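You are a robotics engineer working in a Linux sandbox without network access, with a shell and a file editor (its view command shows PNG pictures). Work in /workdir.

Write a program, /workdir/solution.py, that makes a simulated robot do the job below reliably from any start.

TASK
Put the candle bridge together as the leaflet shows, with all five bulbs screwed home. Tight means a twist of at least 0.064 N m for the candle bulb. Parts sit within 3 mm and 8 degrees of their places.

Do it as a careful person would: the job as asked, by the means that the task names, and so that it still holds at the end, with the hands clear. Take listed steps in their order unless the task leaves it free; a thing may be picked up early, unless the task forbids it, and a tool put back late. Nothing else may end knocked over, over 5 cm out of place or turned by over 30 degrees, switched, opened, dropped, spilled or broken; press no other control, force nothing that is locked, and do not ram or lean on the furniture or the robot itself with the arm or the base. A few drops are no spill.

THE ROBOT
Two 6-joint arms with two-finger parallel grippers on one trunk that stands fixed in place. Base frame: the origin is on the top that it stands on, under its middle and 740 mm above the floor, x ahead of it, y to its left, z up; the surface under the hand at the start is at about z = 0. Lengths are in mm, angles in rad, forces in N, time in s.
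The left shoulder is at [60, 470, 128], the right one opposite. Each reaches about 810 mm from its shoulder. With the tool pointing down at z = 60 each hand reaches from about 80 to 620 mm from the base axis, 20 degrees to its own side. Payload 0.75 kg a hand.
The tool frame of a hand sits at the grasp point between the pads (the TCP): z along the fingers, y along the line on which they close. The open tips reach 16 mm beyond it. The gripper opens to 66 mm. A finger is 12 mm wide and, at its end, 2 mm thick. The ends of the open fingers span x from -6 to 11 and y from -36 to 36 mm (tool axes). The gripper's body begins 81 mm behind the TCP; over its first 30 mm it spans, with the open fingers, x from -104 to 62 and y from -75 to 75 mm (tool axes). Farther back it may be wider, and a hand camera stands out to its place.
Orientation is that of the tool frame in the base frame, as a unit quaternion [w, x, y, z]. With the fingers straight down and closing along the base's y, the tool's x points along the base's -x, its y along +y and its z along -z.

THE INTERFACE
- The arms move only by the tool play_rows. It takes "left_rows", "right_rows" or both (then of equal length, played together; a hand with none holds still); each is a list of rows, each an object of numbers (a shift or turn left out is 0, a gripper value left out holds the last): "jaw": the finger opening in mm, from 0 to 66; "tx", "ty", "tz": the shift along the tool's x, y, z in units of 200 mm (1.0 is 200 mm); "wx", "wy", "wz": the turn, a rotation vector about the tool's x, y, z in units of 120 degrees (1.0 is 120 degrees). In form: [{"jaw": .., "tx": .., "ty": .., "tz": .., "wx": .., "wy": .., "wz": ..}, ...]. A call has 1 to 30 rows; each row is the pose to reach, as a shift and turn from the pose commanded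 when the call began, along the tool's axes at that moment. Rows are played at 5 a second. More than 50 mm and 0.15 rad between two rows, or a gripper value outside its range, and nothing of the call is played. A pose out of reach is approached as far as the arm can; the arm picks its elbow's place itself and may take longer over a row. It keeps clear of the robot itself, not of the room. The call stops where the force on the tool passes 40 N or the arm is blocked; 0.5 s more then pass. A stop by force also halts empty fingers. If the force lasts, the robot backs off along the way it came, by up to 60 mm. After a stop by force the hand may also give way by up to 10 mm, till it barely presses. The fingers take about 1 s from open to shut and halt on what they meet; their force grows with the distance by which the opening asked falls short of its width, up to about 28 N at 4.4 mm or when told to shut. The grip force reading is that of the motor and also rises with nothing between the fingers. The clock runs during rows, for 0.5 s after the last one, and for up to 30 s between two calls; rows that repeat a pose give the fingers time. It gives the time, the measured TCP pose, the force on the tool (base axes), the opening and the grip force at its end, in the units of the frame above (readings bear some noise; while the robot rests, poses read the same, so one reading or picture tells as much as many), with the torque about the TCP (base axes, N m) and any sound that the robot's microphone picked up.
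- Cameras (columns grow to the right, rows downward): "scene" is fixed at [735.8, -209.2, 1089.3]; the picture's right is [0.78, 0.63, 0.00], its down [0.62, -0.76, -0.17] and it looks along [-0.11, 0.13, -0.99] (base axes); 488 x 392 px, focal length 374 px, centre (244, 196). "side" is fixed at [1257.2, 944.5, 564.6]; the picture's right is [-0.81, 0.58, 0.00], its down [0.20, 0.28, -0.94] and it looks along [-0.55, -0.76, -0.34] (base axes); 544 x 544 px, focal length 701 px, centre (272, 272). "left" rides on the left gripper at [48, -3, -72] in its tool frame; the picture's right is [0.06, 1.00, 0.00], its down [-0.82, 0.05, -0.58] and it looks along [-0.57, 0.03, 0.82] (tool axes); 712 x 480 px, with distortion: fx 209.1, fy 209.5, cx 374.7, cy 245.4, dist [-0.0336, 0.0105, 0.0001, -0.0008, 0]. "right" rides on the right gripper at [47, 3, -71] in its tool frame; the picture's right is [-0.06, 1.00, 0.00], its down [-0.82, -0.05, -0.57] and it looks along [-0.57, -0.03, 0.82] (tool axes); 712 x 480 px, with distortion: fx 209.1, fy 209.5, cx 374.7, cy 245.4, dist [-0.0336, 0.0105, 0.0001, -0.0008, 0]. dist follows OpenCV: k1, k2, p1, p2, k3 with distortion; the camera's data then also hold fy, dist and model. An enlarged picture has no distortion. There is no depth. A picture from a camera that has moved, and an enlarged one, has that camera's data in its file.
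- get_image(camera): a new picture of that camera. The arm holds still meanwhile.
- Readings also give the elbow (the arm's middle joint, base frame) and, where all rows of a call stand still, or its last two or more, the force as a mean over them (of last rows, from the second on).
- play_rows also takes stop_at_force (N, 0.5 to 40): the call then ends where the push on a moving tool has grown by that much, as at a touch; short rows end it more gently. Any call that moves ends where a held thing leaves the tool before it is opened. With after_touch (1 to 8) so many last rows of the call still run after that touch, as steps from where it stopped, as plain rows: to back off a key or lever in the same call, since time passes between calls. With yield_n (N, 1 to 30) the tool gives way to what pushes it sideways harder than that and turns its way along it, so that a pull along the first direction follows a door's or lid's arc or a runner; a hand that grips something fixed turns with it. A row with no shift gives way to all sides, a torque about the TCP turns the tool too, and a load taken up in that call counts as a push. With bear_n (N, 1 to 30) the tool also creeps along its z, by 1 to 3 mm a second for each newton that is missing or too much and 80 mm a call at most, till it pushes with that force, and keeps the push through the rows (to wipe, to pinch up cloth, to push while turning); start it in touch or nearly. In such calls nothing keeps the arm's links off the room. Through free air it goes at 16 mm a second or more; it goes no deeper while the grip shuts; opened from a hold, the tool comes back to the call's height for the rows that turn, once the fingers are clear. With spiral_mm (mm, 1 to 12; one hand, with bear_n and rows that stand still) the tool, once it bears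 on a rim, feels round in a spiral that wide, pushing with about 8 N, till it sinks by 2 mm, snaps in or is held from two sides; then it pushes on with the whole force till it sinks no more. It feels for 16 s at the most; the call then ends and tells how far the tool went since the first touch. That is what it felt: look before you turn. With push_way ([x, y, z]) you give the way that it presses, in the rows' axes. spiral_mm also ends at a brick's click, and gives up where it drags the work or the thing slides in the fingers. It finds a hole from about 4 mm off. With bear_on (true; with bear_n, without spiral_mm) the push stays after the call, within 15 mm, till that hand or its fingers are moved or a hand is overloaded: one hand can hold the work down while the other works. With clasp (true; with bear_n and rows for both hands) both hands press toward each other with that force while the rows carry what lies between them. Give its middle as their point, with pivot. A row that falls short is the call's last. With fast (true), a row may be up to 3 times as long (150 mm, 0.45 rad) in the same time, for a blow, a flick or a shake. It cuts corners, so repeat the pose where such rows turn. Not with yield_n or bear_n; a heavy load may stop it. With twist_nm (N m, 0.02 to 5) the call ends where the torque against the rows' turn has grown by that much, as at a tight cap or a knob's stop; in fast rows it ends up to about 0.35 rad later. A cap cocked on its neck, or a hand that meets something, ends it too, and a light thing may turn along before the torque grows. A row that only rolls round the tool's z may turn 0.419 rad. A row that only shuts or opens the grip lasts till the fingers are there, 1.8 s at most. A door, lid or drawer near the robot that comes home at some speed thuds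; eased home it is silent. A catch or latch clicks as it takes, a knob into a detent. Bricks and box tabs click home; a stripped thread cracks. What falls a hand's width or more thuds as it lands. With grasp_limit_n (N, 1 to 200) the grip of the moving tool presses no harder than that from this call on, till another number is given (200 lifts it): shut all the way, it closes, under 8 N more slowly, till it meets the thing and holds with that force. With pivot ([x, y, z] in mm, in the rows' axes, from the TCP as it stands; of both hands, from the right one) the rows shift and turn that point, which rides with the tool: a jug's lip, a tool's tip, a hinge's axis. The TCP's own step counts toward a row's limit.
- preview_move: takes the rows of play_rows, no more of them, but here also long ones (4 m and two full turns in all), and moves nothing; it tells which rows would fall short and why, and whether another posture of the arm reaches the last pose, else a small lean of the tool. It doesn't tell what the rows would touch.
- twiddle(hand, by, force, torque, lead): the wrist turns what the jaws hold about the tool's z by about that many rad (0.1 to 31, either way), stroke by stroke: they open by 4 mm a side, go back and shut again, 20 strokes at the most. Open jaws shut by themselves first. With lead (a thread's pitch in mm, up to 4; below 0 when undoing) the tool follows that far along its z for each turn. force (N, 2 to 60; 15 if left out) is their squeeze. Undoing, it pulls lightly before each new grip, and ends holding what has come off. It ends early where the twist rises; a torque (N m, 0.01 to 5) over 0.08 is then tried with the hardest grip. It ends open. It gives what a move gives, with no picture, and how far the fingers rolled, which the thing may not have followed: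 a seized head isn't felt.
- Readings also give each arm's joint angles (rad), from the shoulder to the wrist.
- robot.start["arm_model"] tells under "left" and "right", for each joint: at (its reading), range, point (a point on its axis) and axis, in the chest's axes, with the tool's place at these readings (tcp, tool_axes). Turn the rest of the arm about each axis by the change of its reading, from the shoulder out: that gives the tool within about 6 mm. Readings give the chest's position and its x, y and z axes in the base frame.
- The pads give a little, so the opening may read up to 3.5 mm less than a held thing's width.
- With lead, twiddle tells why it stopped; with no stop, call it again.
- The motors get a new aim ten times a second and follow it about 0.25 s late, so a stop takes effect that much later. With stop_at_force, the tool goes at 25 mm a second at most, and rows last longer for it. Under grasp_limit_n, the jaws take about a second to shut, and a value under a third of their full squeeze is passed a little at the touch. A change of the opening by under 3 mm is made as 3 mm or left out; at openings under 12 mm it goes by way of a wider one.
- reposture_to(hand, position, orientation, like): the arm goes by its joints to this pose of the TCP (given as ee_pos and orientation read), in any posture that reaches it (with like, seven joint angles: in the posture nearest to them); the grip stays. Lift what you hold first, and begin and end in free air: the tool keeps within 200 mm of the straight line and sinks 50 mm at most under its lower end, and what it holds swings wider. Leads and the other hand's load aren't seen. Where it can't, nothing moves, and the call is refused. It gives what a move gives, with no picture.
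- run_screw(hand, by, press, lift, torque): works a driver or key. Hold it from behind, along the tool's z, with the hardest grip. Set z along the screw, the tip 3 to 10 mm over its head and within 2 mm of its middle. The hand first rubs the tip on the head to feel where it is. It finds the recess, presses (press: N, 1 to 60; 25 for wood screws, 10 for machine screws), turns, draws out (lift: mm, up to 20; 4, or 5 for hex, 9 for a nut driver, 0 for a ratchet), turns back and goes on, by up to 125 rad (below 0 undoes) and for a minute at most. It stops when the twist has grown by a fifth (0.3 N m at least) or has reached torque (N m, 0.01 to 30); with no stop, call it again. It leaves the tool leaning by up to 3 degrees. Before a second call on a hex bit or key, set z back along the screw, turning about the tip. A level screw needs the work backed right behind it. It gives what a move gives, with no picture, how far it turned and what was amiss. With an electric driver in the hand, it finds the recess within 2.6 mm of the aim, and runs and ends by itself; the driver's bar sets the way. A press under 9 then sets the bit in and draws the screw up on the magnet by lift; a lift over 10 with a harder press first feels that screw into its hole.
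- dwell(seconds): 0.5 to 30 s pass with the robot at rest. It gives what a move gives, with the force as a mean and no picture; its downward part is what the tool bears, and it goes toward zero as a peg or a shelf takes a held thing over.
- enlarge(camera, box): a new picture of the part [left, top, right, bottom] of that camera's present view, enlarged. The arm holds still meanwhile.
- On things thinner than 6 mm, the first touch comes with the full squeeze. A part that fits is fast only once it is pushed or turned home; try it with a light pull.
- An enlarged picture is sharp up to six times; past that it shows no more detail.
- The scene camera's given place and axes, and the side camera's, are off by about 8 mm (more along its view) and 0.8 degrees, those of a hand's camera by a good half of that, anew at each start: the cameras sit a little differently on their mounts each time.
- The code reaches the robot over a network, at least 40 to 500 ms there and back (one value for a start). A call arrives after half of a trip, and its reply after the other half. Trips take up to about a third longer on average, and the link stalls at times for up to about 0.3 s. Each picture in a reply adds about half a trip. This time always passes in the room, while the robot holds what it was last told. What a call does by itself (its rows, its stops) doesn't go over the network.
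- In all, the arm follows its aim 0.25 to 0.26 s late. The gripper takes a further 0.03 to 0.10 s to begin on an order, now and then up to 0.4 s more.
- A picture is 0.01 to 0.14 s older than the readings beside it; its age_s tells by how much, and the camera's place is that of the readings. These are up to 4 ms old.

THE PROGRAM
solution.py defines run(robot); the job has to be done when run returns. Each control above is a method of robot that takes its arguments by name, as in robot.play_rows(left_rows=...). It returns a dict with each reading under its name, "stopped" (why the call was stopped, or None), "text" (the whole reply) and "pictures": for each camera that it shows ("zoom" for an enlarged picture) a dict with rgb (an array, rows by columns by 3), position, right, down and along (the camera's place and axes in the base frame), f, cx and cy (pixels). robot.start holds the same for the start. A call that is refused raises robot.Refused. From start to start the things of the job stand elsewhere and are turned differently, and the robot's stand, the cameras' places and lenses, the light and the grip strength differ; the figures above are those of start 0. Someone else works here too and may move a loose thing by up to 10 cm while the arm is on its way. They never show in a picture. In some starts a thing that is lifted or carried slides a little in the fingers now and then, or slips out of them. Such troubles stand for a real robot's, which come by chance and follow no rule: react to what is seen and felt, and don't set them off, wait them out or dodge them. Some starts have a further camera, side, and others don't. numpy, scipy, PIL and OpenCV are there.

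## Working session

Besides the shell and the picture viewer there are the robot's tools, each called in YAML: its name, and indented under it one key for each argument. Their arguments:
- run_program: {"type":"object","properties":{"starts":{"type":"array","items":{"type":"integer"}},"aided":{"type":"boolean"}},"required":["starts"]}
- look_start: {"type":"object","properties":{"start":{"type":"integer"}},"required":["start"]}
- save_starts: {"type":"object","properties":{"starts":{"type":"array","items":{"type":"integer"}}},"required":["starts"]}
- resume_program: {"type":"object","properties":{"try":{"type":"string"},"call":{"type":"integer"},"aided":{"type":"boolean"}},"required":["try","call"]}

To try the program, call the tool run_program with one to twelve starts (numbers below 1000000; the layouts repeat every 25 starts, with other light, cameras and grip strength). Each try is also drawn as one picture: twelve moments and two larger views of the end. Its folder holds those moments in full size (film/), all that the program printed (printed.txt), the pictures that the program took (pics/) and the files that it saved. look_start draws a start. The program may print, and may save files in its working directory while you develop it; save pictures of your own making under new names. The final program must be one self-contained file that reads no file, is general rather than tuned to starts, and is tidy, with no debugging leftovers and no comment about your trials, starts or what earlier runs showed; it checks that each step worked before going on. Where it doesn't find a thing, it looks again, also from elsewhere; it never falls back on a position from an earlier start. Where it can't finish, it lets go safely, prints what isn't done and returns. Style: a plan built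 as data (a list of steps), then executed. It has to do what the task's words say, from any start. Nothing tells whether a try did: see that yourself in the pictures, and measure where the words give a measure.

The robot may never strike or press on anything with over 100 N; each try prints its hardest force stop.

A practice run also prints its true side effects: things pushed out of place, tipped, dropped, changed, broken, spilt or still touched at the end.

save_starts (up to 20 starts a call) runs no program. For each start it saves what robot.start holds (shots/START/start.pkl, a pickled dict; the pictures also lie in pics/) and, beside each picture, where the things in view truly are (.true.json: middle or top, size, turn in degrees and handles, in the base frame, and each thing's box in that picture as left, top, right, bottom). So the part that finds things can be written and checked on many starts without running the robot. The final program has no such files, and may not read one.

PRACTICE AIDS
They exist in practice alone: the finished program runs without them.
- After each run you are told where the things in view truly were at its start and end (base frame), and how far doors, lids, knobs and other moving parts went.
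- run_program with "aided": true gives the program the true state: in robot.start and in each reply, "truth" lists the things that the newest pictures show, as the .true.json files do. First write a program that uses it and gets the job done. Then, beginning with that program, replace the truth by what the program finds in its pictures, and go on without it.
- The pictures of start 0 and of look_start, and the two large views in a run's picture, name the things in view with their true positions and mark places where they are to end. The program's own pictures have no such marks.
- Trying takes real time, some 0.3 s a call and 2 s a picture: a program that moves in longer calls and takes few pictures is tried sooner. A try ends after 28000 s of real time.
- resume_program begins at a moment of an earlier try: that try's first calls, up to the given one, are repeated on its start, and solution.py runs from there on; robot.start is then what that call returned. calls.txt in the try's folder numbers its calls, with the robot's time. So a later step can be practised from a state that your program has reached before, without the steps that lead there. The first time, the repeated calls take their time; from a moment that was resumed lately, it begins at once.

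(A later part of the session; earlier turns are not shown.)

```bash
cd /workdir; cat src/b_models.py src/d_arm.py
```

```text
# ---------------------------------------------------------------- the things of the job

BASE_TOP = 20.8
STEP_TOPS = (44.3, 68.3, 92.3, 68.3, 44.3)
POST_HEIGHT = 64.5
POST_FEET = [np.array([-20.0, 82.5 * (k - 2), z]) for k, z in enumerate(STEP_TOPS)]
TREE_HOLES = [np.array([31.0, y, BASE_TOP]) for y in (-125.0, -42.0, 42.0, 125.0)]

POST = Lathe([(0, 0, BRASS, 0), (7.45, 0, BRASS, 1), (7.45, 61.3, BRASS, 0), (6.5, POST_HEIGHT, BRASS, 1),
              (5.45, POST_HEIGHT, DARK, 1), (5.45, 53, DARK, 0), (0, 53, DARK, 0)])
BRIDGE = ([(Block((-50, -220.1, 6.0), (50, 220.1, BASE_TOP), RED), pose())]
          + [(Block((-43.6, -half, low), (3.6, half, top), RED), pose())
             for half, low, top in ((199.7, BASE_TOP, 44.1), (116.9, 44.1, 68.1), (34.4, 68.1, 92.1))]
          + [(POST, pose(p=p)) for p in POST_FEET]
          + [(Bore(4.2), pose(p=p)) for p in TREE_HOLES])

# The rack with pegs for the sleeves, the stand with holes for trees and bulbs, and the leaflet on its prop.
RACK_TOP, STAND_TOP = 12.0, 20.0
RACK_PEGS = [np.array([64.0 * k, -40.0, RACK_TOP]) for k in range(-2, 3)]
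STAND_HOLES = {'tree': [np.array([64.0 * k - 96, -35.0, STAND_TOP]) for k in range(4)],
               'bulb': [np.array([64.0 * k, 35.0, STAND_TOP]) for k in range(-2, 3)]}
PEG = Lathe([(0, 0, WOOD, 0), (6, 0, WOOD, 0), (6, 14.5, WOOD, 1), (0, 14.5, WOOD, 0)])
LEANING = pose(rot_y(-30 * DEG))
FIXTURES = {
    'bridge': BRIDGE,
    'rack': [(Block((-159.8, -79.7, 0), (159.8, 79.7, RACK_TOP), WOOD, False), pose())] + [(PEG, pose(p=p)) for p in RACK_PEGS],
    'stand': ([(Block((-160, -70, 0), (160, 70, STAND_TOP), PLAIN, False), pose())]
              + [(Bore(r), pose(p=p)) for kind, r in (('tree', 4.4), ('bulb', 5.2)) for p in STAND_HOLES[kind]]),
    'leaflet': [(Block((-2, -211, 0), (0, 211, 304), PLAIN), LEANING)],
}
LEAFLET_SPACE = Hull([(x, y, z) for x, z in ((8, -5), (-148, 270), (-160, 270), (-205, -5)) for y in (-219, 219)])
BEYOND_TABLE = Block((-8, -2000, -10), (2000, 2000, 1), PLAIN)

SHAPES = {
    'tree': Lathe([(0, 0, WOOD, 0), (2.6, 0, WOOD, 1), (4, 1.6, WOOD, 0), (4, 12, GREEN, 1), (8.9, 12, GREEN, 1),
                   (8.9, 25.85, GREEN, 1), (5.15, 28.65, GREEN, 0), (7.6, 28.65, GREEN, 1), (2.85, 36.55, GREEN, 0),
                   (5.35, 36.55, GREEN, 1), (0.6, 46.3, GREEN, 0), (0, 46.3, GREEN, 0)]),
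    'cup': Lathe([(8.1, 0.7, BRASS, 1), (18, 0.7, BRASS, 1), (18, 10.9, BRASS, 1), (16.4, 10.9, BRASS, 1),
                  (16.4, 2.4, BRASS, 1), (8.1, 2.4, BRASS, 1)]),
    'sleeve': Lathe([(8.9, 0, WHITE, 1), (10.95, 0, WHITE, 1), (10.95, 60, WHITE, 1), (8.9, 60, DARK, 1)]),
    'bulb': Lathe([(0, 0, PLAIN, 0), (2.6, 0, PLAIN, 0), (4.55, 2, PLAIN, 0), (4.55, 10.3, PLAIN, 0),
                   (8.95, 10.3, WHITE, 1), (8.95, 22.3, GLASS, 1), (9.2, 27, GLASS, 0), (8.45, 33, GLASS, 0),
                   (6.85, 40, GLASS, 0), (4.6, 47, GLASS, 0), (1, 55.6, GLASS, 0), (0, 56.1, GLASS, 0)]),
}

# A finger from its tip back, in the tool frame: z, least x, most x, and its two faces as y beyond half the opening.
FINGER = np.array([(16, -0.7, 9.7, 0, 1.5), (-30, -19.5, 23, 5, 23.5), (-50, -27, 28.5, 7.2, 27),
                   (-76, -20, 20, 8, 28)])


def finger_hull(grown):
    return Hull([(x, y, z + grown) for z, left, right, inner, outer in FINGER
                 for x in (left - grown, right + grown) for y in (inner - grown, outer + grown)])


def mirrored(hull):
    return Hull(hull.corners * (1, -1, 1))


FINGER_SCREENS = (mirrored(finger_hull(1.8)), finger_hull(1.8))


def fingers(tool, opening, hulls=FINGER_SCREENS):
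    return [(hull, tool @ pose(p=(0, sign * opening / 2, 0))) for hull, sign in zip(hulls, (-1, 1))]


# ---------------------------------------------------------------- the arms

UPPER_ARM, ELBOW_OFFSET, FOREARM, HAND = 305.85, 0.19596, 300.0, 199.7
JOINT_LOW = np.array([-2.6, -1.2, 0.42, -2.9, 0.25, -2.95])
JOINT_HIGH = np.array([2.6, 1.17, 2.9, 2.9, 2.13, 2.95])
# A joint comes to rest SAG beyond its command, less PLAY in the direction that it last moved.
SAG = np.array([0.0, 8.5, 9.5, 0.0, -0.5, 0.0]) / 1000
PLAY = np.array([4.6, 11.5, 8.5, 2.5, 3.0, 5.6]) / 1000
# The big joints stick and slip, so small sideways corrections fall mostly to the wrist.
STEERING = np.array([0.2, 0.4, 0.15, 1.0, 1.0, 0.3])
# What may be amiss in an arm: joint zeros, the camera's shift and turn on its mount, the foot's shift and tilt.
AMISS = np.array([0.02, 0.012, 0.012] + [0.025] * 3 + [3.5] * 3 + [0.006] * 3 + [20, 20, 3] + [0.005] * 2)
POSE_NOISE = np.diag([0.25] * 3 + [0.0008] * 3) ** 2
WIDE_OPEN = 66.0


class Mishap(Exception):
    """Something did not go as planned."""


class Stopped(Mishap):
    """The robot ended a move early."""


def chain(q):
    """Elbow, wrist and tool pose for joint angles (... x 6), reckoned from the shoulder."""
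    waist = rot_z(q[..., 0])
    elbow = (waist @ rot_y(q[..., 1] + ELBOW_OFFSET))[..., 2] * UPPER_ARM
    forearm = waist @ rot_y(q[..., 1] + q[..., 2])
    wrist = elbow + forearm[..., 2] * FOREARM
    R = forearm @ rot_z(q[..., 3]) @ rot_y(q[..., 4]) @ rot_z(q[..., 5])
    return elbow, wrist, pose(R, wrist + R[..., 2] * HAND)


def unchain(T):
    """Joint angles for tool poses (... x 4 x 4) reckoned from the shoulder; the arm is stretched if too short."""
    x, y, z = np.moveaxis(T[..., :3, 3] - T[..., :3, 2] * HAND, -1, 0)
    bend = np.arccos(np.clip((x * x + y * y + z * z - UPPER_ARM ** 2 - FOREARM ** 2) / (2 * UPPER_ARM * FOREARM), -1, 1))
    lean = np.arctan2(np.hypot(x, y), z) - np.arctan2(FOREARM * np.sin(bend), UPPER_ARM + FOREARM * np.cos(bend))
    waist = np.arctan2(y, x)
    M = np.swapaxes(rot_z(waist) @ rot_y(lean + bend), -1, -2) @ T[..., :3, :3]
    return np.stack([waist, lean - ELBOW_OFFSET, bend + ELBOW_OFFSET, np.arctan2(M[..., 1, 2], M[..., 0, 2]),
                     np.arccos(np.clip(M[..., 2, 2], -1, 1)), np.arctan2(M[..., 2, 1], -M[..., 2, 0])], -1)


def within_limits(q):
    return ((q > JOINT_LOW) & (q < JOINT_HIGH)).all(-1)


def tool_axes(bearing, tilt, roll):
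    """A tool that points down, tilted towards a bearing; with no roll its camera is on the near, lower side."""
    return rot_z(bearing) @ rot_y(np.pi - np.asarray(tilt)) @ rot_z(roll)


def paced(path, step=32.0, swing=0.12):
    """A joint path cut anew into rows that start and end gently."""
    fine = np.vstack([np.linspace(a, b, 12, endpoint=False) for a, b in zip(path, path[1:])] + [path[-1:]])
    T = chain(fine)[2]
    moves = twist_between(T[:-1], T[1:])
    effort = np.max([np.linalg.norm(moves[:, :3], axis=1) / step, np.linalg.norm(moves[:, 3:], axis=1) / swing,
                     np.abs(np.diff(fine, axis=0)).max(1) / 0.14], 0)
    done = np.r_[0, np.cumsum(effort + 1e-9)]
    if done[-1] < 2:
        marks = np.linspace(0, done[-1], int(done[-1] * 2) + 2)[1:]
    else:
        marks = np.r_[np.linspace(0.4, done[-1] - 0.7, int(done[-1] - 1.1) + 2), done[-1] - 0.2, done[-1]]
    return np.stack([np.interp(marks, done, fine[:, j]) for j in range(6)], 1)


class Arm:
    """One arm with its camera. Poses are true ones: the arm learns from pictures what is amiss in its readings."""

    def __init__(self, robot, side):
        self.robot, self.side = robot, side
        self.outward = 1.0 if side == 'left' else -1.0
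        self.shoulder = np.array([60.0, 470 * self.outward, 128.0])
        self.read(robot.start)
        picture = robot.start['pictures'][side]
        self.read_mount = inverse(shifted(chain(self.q)[2], self.shoulder)) @ camera_pose(picture)
        self.focal, self.middle = picture['f'], np.array([picture['cx'], picture['cy']])
        self.size = np.array(picture['rgb'].shape[1::-1], float)
        self.balance = np.ones(3)
        self.command, self.jaw, self.held = self.q - SAG * 0.6, WIDE_OPEN, None
        self.forget()

    def forget(self):
        self.sightings, self.amiss, self.doubt = [], np.zeros(len(AMISS)), np.eye(len(AMISS))
        self.calibrated, self.misses = False, 0
        self.zeros, self.mount, self.foot = self.build(self.amiss)

    def read(self, reply):
        w, x, y, z = reply[self.side + '_orientation']
        R = Rotation.from_quat([x, y, z, w]).as_matrix()
        self.q = unchain(pose(R, np.array(reply[self.side + '_ee_pos']) - self.shoulder))
        self.opening, self.force = reply[self.side + '_opening'], np.array(reply[self.side + '_force'])

    def build(self, amiss):
        e = amiss * AMISS
        return e[:6], nudged(self.read_mount, e[6:12]), pose(turn([e[15], e[16], 0]), self.shoulder + e[12:15])

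    def tool_at(self, q):
        return self.foot @ chain(q + self.zeros)[2]

    def joints_for(self, T):
        return unchain(inverse(self.foot) @ T) - self.zeros

    @property
    def tool(self):
        return self.tool_at(self.q)

    @property
    def camera(self):
        return self.tool @ self.mount

    def camera_slopes(self, q):
        """The camera's poses at some joint angles, and their twists with each thing amiss (N x 6 x 17)."""
        cameras = self.tool_at(q) @ self.mount
        slopes = []
        for change in 0.01 * np.eye(len(AMISS)):
            zeros, mount, foot = self.build(self.amiss + change)
            slopes.append(twist_between(cameras, foot @ chain(q + zeros)[2] @ mount) / 0.01)
        return cameras, np.stack(slopes, -1)

    def learn(self, camera, cov):
        """Take in where the camera truly is at the present joint angles."""
        self.sightings.append((self.q, camera, np.linalg.inv(2 * cov + POSE_NOISE)))
        q, seen, weights = (np.array(column) for column in zip(*self.sightings))
        trust = np.ones(len(q))
        for _ in range(3):
            cameras, A = self.camera_slopes(q)
            misses = twist_between(cameras, seen)
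            WA = weights @ A * trust[:, None, None]
            self.doubt = np.linalg.inv(np.einsum('nik,nil->kl', A, WA) + np.eye(len(AMISS)))
            step = self.doubt @ (np.einsum('nik,ni->k', WA, misses) - self.amiss)
            misses -= A @ step
            trust = 1 / (1 + (np.einsum('ni,nij,nj->n', misses, weights, misses) / 25) ** 2)
            self.amiss = self.amiss + step
            self.zeros, self.mount, self.foot = self.build(self.amiss)

    def camera_spread(self):
        """The twists, as columns, by which the camera may be off its reckoned pose."""
        A = self.camera_slopes(self.q[None])[1][0]
        return np.linalg.cholesky(A @ self.doubt @ A.T + 4 * POSE_NOISE)

    def look(self, zoom, at=None):
        """A view from the hand's camera, enlarged about a point; by default about the middle of its upper half."""
        centre = self.middle * (1, 0.5)
        if at is not None:
            local = apply(inverse(self.camera), at)
            centre = self.middle + self.focal * local[:2] / max(local[2], 1.0)
        corner = np.clip(centre - self.size / zoom / 2, 0, self.size - self.size / zoom)
        box = [int(round(x)) for x in (*corner, *(corner + self.size / zoom))]
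        picture = self.robot.enlarge(camera=self.side, box=box)['pictures']['zoom']
        self.q = unchain(shifted(camera_pose(picture) @ inverse(self.read_mount), -self.shoulder))
        return view_of(picture, self.camera, self.balance)

    def send(self, commands, **options):
        """Play commanded joint angles as rows."""
        gap = twist_between(chain(self.command)[2], chain(commands[0])[2])
        rows_for_gap = int(max(dist(gap[:3]) / 45, dist(gap[3:]) / 0.14)) + 1
        commands = np.vstack([np.linspace(self.command, commands[0], rows_for_gap + 1)[1:], commands[1:]])
        for first in range(0, len(commands), 30):
            part = commands[first:first + 30]
            steps = twist_between(pose(), inverse(chain(self.command)[2]) @ chain(part)[2])
            steps /= [200] * 3 + [120 * DEG] * 3
            rows = [dict(zip(('tx', 'ty', 'tz', 'wx', 'wy', 'wz'), map(float, s)), jaw=self.jaw) for s in steps]
            reply = self.robot.play_rows(**{self.side + '_rows': rows}, **options)
            self.read(reply)
            self.command = self.q - SAG if reply['stopped'] else part[-1]
            if reply['stopped']:
                raise Stopped(f"the {self.side} arm was stopped: {reply['stopped']}")

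    def play(self, rows, touching=False, **options):
        """Go through joint angles, leading each joint by its play; in free air the command is then reckoned anew."""
        commands, rest, command = [], self.q, self.command
        for q in rows:
            moving = np.abs(q - rest) > 0.0004
            command = np.where(moving, q - SAG + PLAY * np.sign(q - rest), command)
            rest = np.where(moving, q, rest)
            commands.append(command)
        far = np.abs(rows[-1] - self.q) > 0.05
        self.send(np.array(commands), **options)
        if not touching:
            self.command = self.command + np.where(far, 0.6, 0.4) * (self.q - rest)

    def follow(self, path, step=32.0, **options):
        self.play(paced(np.vstack([self.q, path]), step), **options)

    def line(self, start, end):
        """Joint angles along a straight way between two tool poses."""
        twist = twist_between(start, end)
        n = int(max(dist(twist[:3]) / 12, dist(twist[3:]) / 0.08)) + 1
        return self.joints_for(np.array([nudged(start, twist * k / n) for k in range(1, n + 1)]))

    def slide(self, T, step=20.0, **options):
        self.follow(self.line(self.tool, T), step, **options)

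    def settle(self, T, tolerance=(1.0, 1.0, 1.5), point=(0, 0, 0), tries=6):
        """Bring a point of the tool to where it is at the pose T; gives the miss."""
        miss = apply(self.tool, point) - apply(T, point)
        for _ in range(tries):
            if dist(miss / tolerance) < 1 and dist(twist_between(self.tool, T)[3:]) < 0.02:
                break
            self.slide(T)
            miss = apply(self.tool, point) - apply(T, point)
        return miss

    def ease(self, point, goal, way, step, gate, tolerance=0.9):
        """Bring a point of the tool to a goal in short steps, or as far as it goes freely; gives the distance left.

        The point is steered onto the straight way by the time that it is as far from the goal as the gate.
        At the end the strain is taken off the joints, so that the hand stays put while its fingers move."""
        ahead = self.joints_for(shifted(self.tool, goal - apply(self.tool, point))) - self.q
        sense, owed = np.sign(ahead) * (np.abs(ahead) > 0.004), np.zeros(6)
        command = self.command + sense * np.maximum(0.8 * PLAY - sense * (self.command - self.q + SAG), 0)
        free = np.inf
        for count in range(36):
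            q, here = self.q, apply(self.tool, point)
            J = np.array([apply(T, point) - here for T in self.tool_at(q + 1e-4 * np.eye(6))]).T / 1e-4
            left, behind, push = (goal - here) @ way, way @ J @ owed, -self.force @ way
            free = min(free, max(push, 2)) if count else free
            if left < 0.5 or push > free + 9 or behind > (5 if push > free + 3 else 14):
                break
            aside, strain = goal - here - left * way, J @ owed - behind * way
            forward = min(left, step) * np.clip(2 - dist(aside) / (tolerance + 0.25 * abs(left - gate)), 0.25, 1)
            wanted = strain + 0.7 * aside
            sideways = STEERING * (np.linalg.pinv(J * STEERING) @ (wanted * min(1, 4 / (dist(wanted) + 1e-9)) - strain))
            change = self.joints_for(shifted(self.tool, forward * way)) - q + sideways
            command = command + change
            self.send(np.linspace(self.command, command, 3)[1:])
            owed = (owed + change - (self.q - q)) * (0.6 if (apply(self.tool, point) - here) @ way > forward / 2 else 1)
        self.send((command - owed - 0.6 * PLAY * sense)[None])
        return (goal - apply(self.tool, point)) @ way

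    def grip(self, jaw, force=200):
        self.jaw = float(np.clip(jaw, 0, WIDE_OPEN))
        self.send(self.command[None], grasp_limit_n=force)
        return self.opening

    def spread_fingers(self):
        """Have the fingers open wide with the next move, unless they hold something."""
        if not self.held:
            self.jaw = WIDE_OPEN
```

```bash
cd /workdir; W=220 dev/L 032_start116 960 1060 | cut -c1-220 | head -190; tail -12 runs/032_start116/printed.txt | cut -c1-300
```

```text
 961 1459 check_grip bulb n66 f0.77 l0.69 [ 0.1 0.1 -0.6] 0.4
 961 1459 bridge n433 f0.78 l0.71 [-0.1 0.2 -0.7] [-0.1 0.1 0.2]
 963 1462 check_grip bulb n74 f0.80 l0.73 [ 0. 0.2 -0.5] 0.4
 963 1462 bridge n488 f0.77 l0.68 [-0.8 0.7 0.2] [0.1 0.1 0.3]
 974 1475 ease 11.0/0.5/0/8 7.2/0.8/1/8 5.6/1.0/0/8 5.7/0.6/0/7 6.3/0.5/1/8 4.5/0.6/0/6 3.9/0.5/1/6 2.5/0.4/1/5 -0.3/0.7/3/7 -0.3/0.6/3/7 miss [ 0.3 0.5 -0.3] F [4.5, -5.7, 3.0]
 975 1475 check_grip bulb n63 f0.75 l0.68 [-0.1 0.2 -0.5] 0.5
 975 1475 let go, foot off rest [ 0. -0.2 -0.2] F [4.5, -5.7, 3.0]
 975 1475 before opening Tq [0.14, 0.22, 0.05] F [4.5, -5.7, 3.0]
 976 1476 grip 32 32.3 Tq [0.01, 0.08, 0.01] F [4.1, -4.3, 0.6]
 978 1478 bridge n450 f0.77 l0.60 [ 0. -0.2 -0.3] [-0.1 -0.1 -0.1]
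 978 1478 check_seats tree n0 f0.00 l0.00 [0. 0. 0.] 0.0
 978 1478 check_seats tree n0 f0.00 l0.00 [0. 0. 0.] 0.0
 978 1478 check_seats tree n38 f0.77 l0.73 [-0.4 -0.3 0.1] 0.7
 978 1478 check_seats tree n0 f0.00 l0.00 [0. 0. 0.] 0.0
 978 1478 check_seats cup n0 f0.00 l0.00 [0. 0. 0.] 0.0
 978 1478 check_seats cup n0 f0.00 l0.00 [0. 0. 0.] 0.0
 978 1478 check_seats cup n50 f0.75 l0.61 [ 0.8 -1.1 1.2] 0.1
 978 1478 check_seats cup n57 f0.53 l0.48 [-0. -0.7 0.1] 3.6
 978 1478 check_seats cup n33 f0.55 l0.50 [-0.1 -0.4 0.4] 1.4
 978 1478 check_seats sleeve n0 f0.00 l0.00 [0. 0. 0.] 0.0
 978 1478 check_seats sleeve n0 f0.00 l0.00 [0. 0. 0.] 0.0
 978 1478 check_seats sleeve n77 f0.79 l0.61 [ 1.2 -0.7 1.8] 0.2
 978 1478 check_seats sleeve n65 f0.75 l0.63 [ 0.6 -0.6 1.5] 0.3
 978 1478 check_seats sleeve n38 f0.74 l0.68 [ 0. -0.7 1.6] 1.1
 978 1478 check_seats bulb n32 f0.84 l0.82 [-0. -0. 0.6] 0.1
 978 1478 check_seats bulb n82 f0.80 l0.63 [-0.2 0. 0.8] 0.3
 978 1478 seats True []
 978 1478 TAKE right bulb [462.7 -23.4 181.4] tilt0 h17/35 jaw32 > bridge[-20 -82] 2.2 cpu89
 981 1492 bridge n568 f0.72 l0.46 [1.2 0.1 0.5] [-0.1 0. -0.1]
 981 1492 pinpoint bulb n60 f0.86 l0.80 [-0.5 -1.3 0.4] 0.4 [463.3 -24.7 181.9] tilt0
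 983 1494 pinpoint bulb n146 f0.84 l0.76 [ 1.6 1.9 -2.4] 1.4 [462.8 -25.5 182.6] tilt1
 990 1503 ease 14.2/0.5/1/8 9.3/0.4/2/8 2.6/0.8/1/9 2.7/0.3/1/8 -0.8/0.4/1/8 -1.4/1.5/-1/0 miss [-1.1 -1. -1.4] F [-0.3, 0.3, -1.3]
 991 1505 grip 0 16.5 Tq [-0.1, 0.01, -0.05] F [6.1, 6.4, 1.3]
 993 1507 check_grip bulb n101 f0.74 l0.54 [ 1.7 2.4 -4.8] 1.5
 993 1507 INSERT bulb bridge[-20 -82] h22/34 jaw32 q [ 0.8 0.3 1.5 0. 0.7 -0.1]
 995 1509 check_grip bulb n57 f0.78 l0.67 [ 0.8 0.9 -0.7] 1.1
 995 1509 bridge n658 f0.76 l0.61 [-3.7 -2. 0.6] [-0.1 0. 0.1]
 997 1512 check_grip bulb n68 f0.74 l0.63 [ 0.3 0.3 -0.1] 0.6
 997 1512 bridge n737 f0.81 l0.59 [ 0.5 -0.2 0.3] [ 0. 0. -0.]
1006 1523 ease 11.0/0.6/1/0 9.8/0.8/1/0 8.1/1.1/2/0 6.3/1.0/2/1 3.3/0.4/1/1 1.9/0.4/1/1 0.3/1.2/5/4 0.3/1.4/1/1 miss [-0.9 -1.1 0.3] F [-1.5, -0.9, 1.4]
1007 1523 check_grip bulb n59 f0.76 l0.63 [ 0.6 0.7 -0.6] 1.4
1007 1523 let go, foot off rest [-0. -0.6 -0.1] F [-1.5, -0.9, 1.4]
1007 1523 before opening Tq [0.04, -0.15, -0.04] F [-1.5, -0.9, 1.4]
1008 1524 grip 32 32.3 Tq [0.0, -0.06, 0.01] F [-0.3, -0.5, -0.1]
1010 1526 bridge n743 f0.77 l0.59 [0.7 0.2 0.6] [-0.1 0. -0. ]
1010 1526 check_seats tree n0 f0.00 l0.00 [0. 0. 0.] 0.0
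1010 1526 check_seats tree n12 f0.77 l0.77 [-0.1 -0.1 -0.3] 0.2
1010 1526 check_seats tree n48 f0.72 l0.65 [-0.3 -0.2 0.1] 0.5
1010 1526 check_seats tree n0 f0.00 l0.00 [0. 0. 0.] 0.0
1010 1526 check_seats cup n17 f0.72 l0.69 [0.5 0. 0.2] 0.6
1010 1526 check_seats cup n44 f0.58 l0.52 [-0.1 0.5 0.4] 0.4
1010 1526 check_seats cup n65 f0.63 l0.45 [ 0.2 -0.2 0.4] 1.4
1010 1526 check_seats cup n70 f0.68 l0.34 [-0. -0.3 0.8] 0.1
1010 1526 check_seats cup n0 f0.00 l0.00 [0. 0. 0.] 0.0
1010 1526 check_seats sleeve n27 f0.67 l0.58 [0.6 0.4 1.6] 2.4
1010 1526 check_seats sleeve n40 f0.80 l0.69 [0.4 0.2 1.2] 2.0
1010 1526 check_seats sleeve n65 f0.80 l0.66 [0.7 0.5 1.6] 0.7
1010 1526 check_seats sleeve n77 f0.83 l0.71 [0.2 0.5 1.5] 0.1
1010 1526 check_seats sleeve n0 f0.00 l0.00 [0. 0. 0.] 0.0
1010 1526 check_seats bulb n0 f0.00 l0.00 [0. 0. 0.] 0.0
1010 1526 check_seats bulb n74 f0.86 l0.85 [-0.4 -0.4 -0.2] 0.6
1010 1526 seats True []
1010 1526 SCREW bridge[-20 -82]
1010 1526 stroke right h19/15 from -236 arc 176
1012 1532 bridge n451 f0.85 l0.52 [ 1.8 0.5 -0.6] [-0.1 0.4 -0.1]
1012 1532 bulb_depth bulb n76 f0.83 l0.73 [-1. -0.7 1.4] 0.7
1012 1532 depth 2.83 [ 470. -107.3 132.2]
1014 1535 settle [-0.7 -0.1 1.6] calls 2
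1015 1535 bridge n426 f0.73 l0.38 [ 0.1 0.9 -0.8] [-0.4 -0.2 -0.3]
1015 1535 bulb_depth bulb n113 f0.82 l0.75 [ 0.4 -0.4 -1.1] 1.6
1015 1535 depth 3.96 [ 468.2 -106.8 132. ]
1019 1539 settle [ 0.7 0.7 -1.3] calls 4
1020 1541 grip 0 16.5 Tq [0.02, -0.08, -0.07] F [-2.6, -3.0, -0.2]
1021 1549 before opening Tq [0.08, 0.02, 0.12] F [-5.0, -7.0, -2.1]
1022 1550 REPLY None ['heard: thud']
1022 1550 grip 32 32.3 Tq [0.0, -0.02, 0.04] F [-7.7, -8.7, -2.6]
1022 1550 turned 3.07 of 3.07 False off [-0.5 1.4 3.4]
1023 1556 REPLY None ['heard: thud, thud']
1025 1558 settle [-0.6 0.8 5.1] calls 2
1026 1558 bridge n436 f0.76 l0.51 [-0.1 0.8 -0.6] [-0.3 -0.2 0.1]
1026 1558 bulb_depth bulb n100 f0.26 l0.13 [ 0.1 -0.4 -5.5] 2.3
1026 1558 PRINT Trouble while trying to screw bulb 2 home: a bulb is not seen in its socket
1026 1558 SCREW bridge[-20 -82]
1026 1558 INSPECT bulb
1028 1564 bridge n718 f0.77 l0.62 [ 0.1 0.6 -0.1] [-0. 0.2 0.3]
1028 1564 check_seats tree n0 f0.00 l0.00 [0. 0. 0.] 0.0
1028 1564 check_seats tree n19 f0.76 l0.73 [-0.3 -0.3 -0.8] 0.6
1028 1564 check_seats tree n44 f0.70 l0.63 [ 0.3 -0.1 0.1] 0.5
1028 1564 check_seats tree n0 f0.00 l0.00 [0. 0. 0.] 0.0
1028 1564 check_seats cup n28 f0.61 l0.58 [ 0.5 -0.1 0.1] 0.4
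1028 1564 check_seats cup n38 f0.61 l0.61 [-0.2 0. -0.1] 0.3
1028 1564 check_seats cup n46 f0.67 l0.56 [ 0.2 -0.3 -0.3] 0.9
1028 1564 check_seats cup n48 f0.69 l0.57 [ 0.6 -0.5 -0. ] 0.6
1028 1564 check_seats cup n44 f0.75 l0.66 [ 0.9 -0.3 0.4] 1.3
1028 1564 check_seats sleeve n30 f0.73 l0.59 [0.4 0.5 1.5] 2.1
1028 1564 check_seats sleeve n27 f0.79 l0.70 [0.1 0.2 1.1] 1.5
1028 1564 check_seats sleeve n42 f0.78 l0.63 [0.2 0.1 1. ] 0.5
1028 1564 check_seats sleeve n47 f0.83 l0.62 [0.3 0.3 1.1] 0.3
1028 1564 check_seats sleeve n42 f0.79 l0.66 [ 0.7 -0.5 1. ] 0.3
1028 1564 check_seats bulb n36 f0.72 l0.44 [-0. -0.4 0.5] 0.6
1028 1564 check_seats bulb n38 f0.26 l0.12 [-0.7 -0.9 -1.2] 1.2
1028 1564 seats False [('bulb', -82, 2)]
1030 1570 bridge n565 f0.74 l0.64 [-0.3 -0.2 0.7] [-0. -0.4 -0. ]
1030 1570 check_seats tree n38 f0.72 l0.64 [ 0.3 -0.3 -0.1] 0.2
1030 1570 check_seats tree n36 f0.73 l0.65 [-0.7 -0.2 -0.4] 0.8
1030 1570 check_seats tree n0 f0.00 l0.00 [0. 0. 0.] 0.0
1030 1570 check_seats tree n32 f0.75 l0.71 [-0.5 -0.2 -0.6] 0.2
1030 1570 check_seats cup n16 f0.52 l0.45 [-0.3 -0. 0.2] 0.5
1030 1570 check_seats cup n17 f0.56 l0.56 [-0.1 0.2 0.5] 0.1
1030 1570 check_seats cup n41 f0.66 l0.60 [ 0.4 -0.1 -0.8] 1.3
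1030 1570 check_seats cup n48 f0.71 l0.63 [-1. 0.5 -0.1] 0.9
1030 1570 check_seats cup n48 f0.75 l0.72 [-0.2 0.1 0.4] 0.7
1030 1570 check_seats sleeve n23 f0.70 l0.67 [0.2 0.5 1.4] 1.7
1030 1570 check_seats sleeve n41 f0.74 l0.65 [0.1 0.2 0.7] 0.9
1030 1570 check_seats sleeve n53 f0.79 l0.68 [0.2 0.3 0.7] 0.4
1030 1570 check_seats sleeve n47 f0.78 l0.46 [0.1 0.3 0.8] 0.3
1030 1570 check_seats sleeve n44 f0.78 l0.69 [-0.2 -0.1 0.5] 0.4
1030 1570 check_seats bulb n32 f0.68 l0.52 [ 0.1 -0.1 -0.1] 0.2
1030 1570 check_seats bulb n36 f0.26 l0.13 [ 1. -1.1 -1.9] 0.9
1030 1570 seats False [('bulb', -82, 3)]
1032 1574 bridge n536 f0.79 l0.54 [ 0. -0.4 0.8] [ 0.2 0.2 -0. ]
1032 1574 check_seats tree n31 f0.66 l0.62 [-0. 0.1 -0.1] 0.3
1032 1574 check_seats tree n13 f0.68 l0.49 [-0.4 -1.2 -1. ] 0.7
1032 1574 check_seats tree n0 f0.00 l0.00 [0. 0. 0.] 0.0
1032 1574 check_seats tree n0 f0.00 l0.00 [0. 0. 0.] 0.0
1032 1574 check_seats cup n0 f0.00 l0.00 [0. 0. 0.] 0.0
1032 1574 check_seats cup n0 f0.00 l0.00 [0. 0. 0.] 0.0
1032 1574 check_seats cup n54 f0.69 l0.50 [ 0.4 -0.5 0.5] 0.6
1032 1574 check_seats cup n48 f0.68 l0.57 [ 0.3 -0.8 0.3] 1.4
1032 1574 check_seats cup n40 f0.58 l0.52 [0.2 0.3 0.1] 0.6
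1032 1574 check_seats sleeve n0 f0.00 l0.00 [0. 0. 0.] 0.0
1032 1574 check_seats sleeve n0 f0.00 l0.00 [0. 0. 0.] 0.0
1032 1574 check_seats sleeve n65 f0.79 l0.63 [0.7 0.1 0.4] 0.2
1032 1574 check_seats sleeve n46 f0.81 l0.71 [0.6 0. 0.9] 0.6
1032 1574 check_seats sleeve n40 f0.78 l0.75 [ 0.3 -0.5 0.9] 0.2
1032 1574 check_seats bulb n32 f0.78 l0.65 [ 0.1 0.2 -0.5] 2.5
1032 1574 check_seats bulb n44 f0.30 l0.09 [1. 0.5 1. ] 1.6
1032 1574 seats False [('bulb', -82, 4)]
1034 1577 bridge n671 f0.78 l0.53 [ 0.1 -0.2 0.3] [ 0. 0.1 -0. ]
1034 1577 check_seats tree n46 f0.62 l0.59 [ 0.3 -0.3 0.5] 0.5
1034 1577 check_seats tree n32 f0.68 l0.61 [-0.2 -0.3 -0.4] 1.0
1034 1577 check_seats tree n46 f0.70 l0.63 [0.2 0.2 0.1] 0.5
1034 1577 check_seats tree n0 f0.00 l0.00 [0. 0. 0.] 0.0
1034 1577 check_seats cup n0 f0.00 l0.00 [0. 0. 0.] 0.0
1034 1577 check_seats cup n40 f0.61 l0.40 [-0.1 0.3 0.6] 0.6
1034 1577 check_seats cup n48 f0.71 l0.56 [ 0.6 -0.1 0.2] 0.8
1034 1577 check_seats cup n47 f0.77 l0.71 [ 0.4 -0.3 0.7] 0.4
1034 1577 check_seats cup n40 f0.78 l0.77 [ 0.8 -0.6 0.9] 1.4
1034 1577 check_seats sleeve n0 f0.00 l0.00 [0. 0. 0.] 0.0
1034 1577 check_seats sleeve n17 f0.81 l0.61 [0.3 0.2 0.6] 0.6
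1034 1577 check_seats sleeve n59 f0.81 l0.70 [0.5 0.3 1. ] 0.2
1034 1577 check_seats sleeve n45 f0.82 l0.59 [0.5 0.2 0.5] 0.1
1034 1577 check_seats sleeve n41 f0.72 l0.57 [ 0.5 -0.7 0.9] 0.3
1034 1577 check_seats bulb n34 f0.70 l0.47 [-0. -0.4 0.7] 0.9
1034 1577 check_seats bulb n32 f0.47 l0.28 [-1.9 -0.4 -1.1] 1.9
1034 1577 seats True []
1034 1577 SCREW bridge[-20 -82]
1034 1577 stroke right h19/15 from -236 arc 176
1037 1588 bridge n461 f0.86 l0.62 [ 1.6 0.5 -0.2] [-0.4 0.4 -0.1]
1037 1588 bulb_depth bulb n68 f0.23 l0.18 [ 0. -0.1 -1.7] 1.8
1037 1588 PRINT Trouble while trying to screw bulb 2 home: a bulb is not seen in its socket
1037 1588 SCREW bridge[-20 -82]
1037 1588 INSPECT bulb
1039 1594 bridge n715 f0.78 l0.64 [-0. 0.2 0.3] [ 0. -0. 0.]
1039 1594 check_seats tree n0 f0.00 l0.00 [0. 0. 0.] 0.0
1039 1594 check_seats tree n19 f0.72 l0.66 [-0.3 -0.4 -0.9] 0.5
1039 1594 check_seats tree n44 f0.69 l0.64 [ 0.1 -0.1 0.1] 0.9
1039 1594 check_seats tree n0 f0.00 l0.00 [ 0. 0. -0.] 0.0
1039 1594 check_seats cup n30 f0.57 l0.54 [ 0.6 -0.2 -0.1] 0.8
1039 1594 check_seats cup n38 f0.66 l0.61 [ 0.1 -0.1 -0.3] 0.6
1039 1594 check_seats cup n44 f0.69 l0.60 [ 0.6 -0.4 -0.3] 0.8
1039 1594 check_seats cup n48 f0.71 l0.58 [ 0.5 -0.6 -0.1] 0.6
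1039 1594 check_seats cup n46 f0.75 l0.69 [ 0.9 -0.3 0.5] 1.6
1039 1594 check_seats sleeve n28 f0.76 l0.67 [0.7 0.4 1.8] 1.8
1039 1594 check_seats sleeve n23 f0.80 l0.65 [0.3 0.3 1.2] 1.5
1039 1594 check_seats sleeve n40 f0.79 l0.61 [ 0.4 -0.1 0.9] 0.5
1039 1594 check_seats sleeve n47 f0.82 l0.64 [0.5 0.2 1.2] 0.1
1039 1594 check_seats sleeve n44 f0.79 l0.68 [ 0.7 -0.4 1.1] 0.6
1039 1594 check_seats bulb n36 f0.72 l0.44 [ 0.1 -0.3 0.7] 0.5
1039 1594 check_seats bulb n36 f0.25 l0.16 [-1.1 -0.6 -1.2] 1.4
1039 1594 seats False [('bulb', -82, 2)]
1041 1600 bridge n561 f0.75 l0.63 [-0.2 -0.1 0.6] [-0. -0.4 -0.1]
1041 1600 check_seats tree n38 f0.70 l0.65 [ 0.4 -0.4 -0.1] 0.6
1041 1600 check_seats tree n36 f0.71 l0.65 [-0.7 -0.3 -0.3] 0.5
1041 1600 check_seats tree n0 f0.00 l0.00 [0. 0. 0.] 0.0
1041 1600 check_seats tree n32 f0.75 l0.70 [-0.4 -0.3 -0.7] 0.3
1041 1600 check_seats cup n16 f0.56 l0.53 [-0.4 -0.1 0. ] 0.4
1041 1600 check_seats cup n18 f0.55 l0.49 [-0.2 0.1 0.3] 0.2
1041 1600 check_seats cup n40 f0.64 l0.59 [ 0.5 -0. -0.7] 1.2
1041 1600 check_seats cup n48 f0.72 l0.62 [-0.6 -0. -0.3] 1.2
1037 ! screw bulb 2 home: a bulb is not seen in its socket
1048 ! screw bulb 2 home: a bulb is not seen in its socket
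1057 Not done: screw bulb 2 home
1057 Not done: put a bulb in place 3
1057 Not done: screw bulb 3 home
1057 Not done: put a bulb in place 4
1057 Not done: screw bulb 4 home
1057 Not done: put a bulb in place 5
1057 Not done: screw bulb 5 home
1057 Not done: check the bulbs
1057 Not done: look the finished bridge over
1057 END cpu102 seated [4, 5, 5, 2] checked 16 tight 1
```

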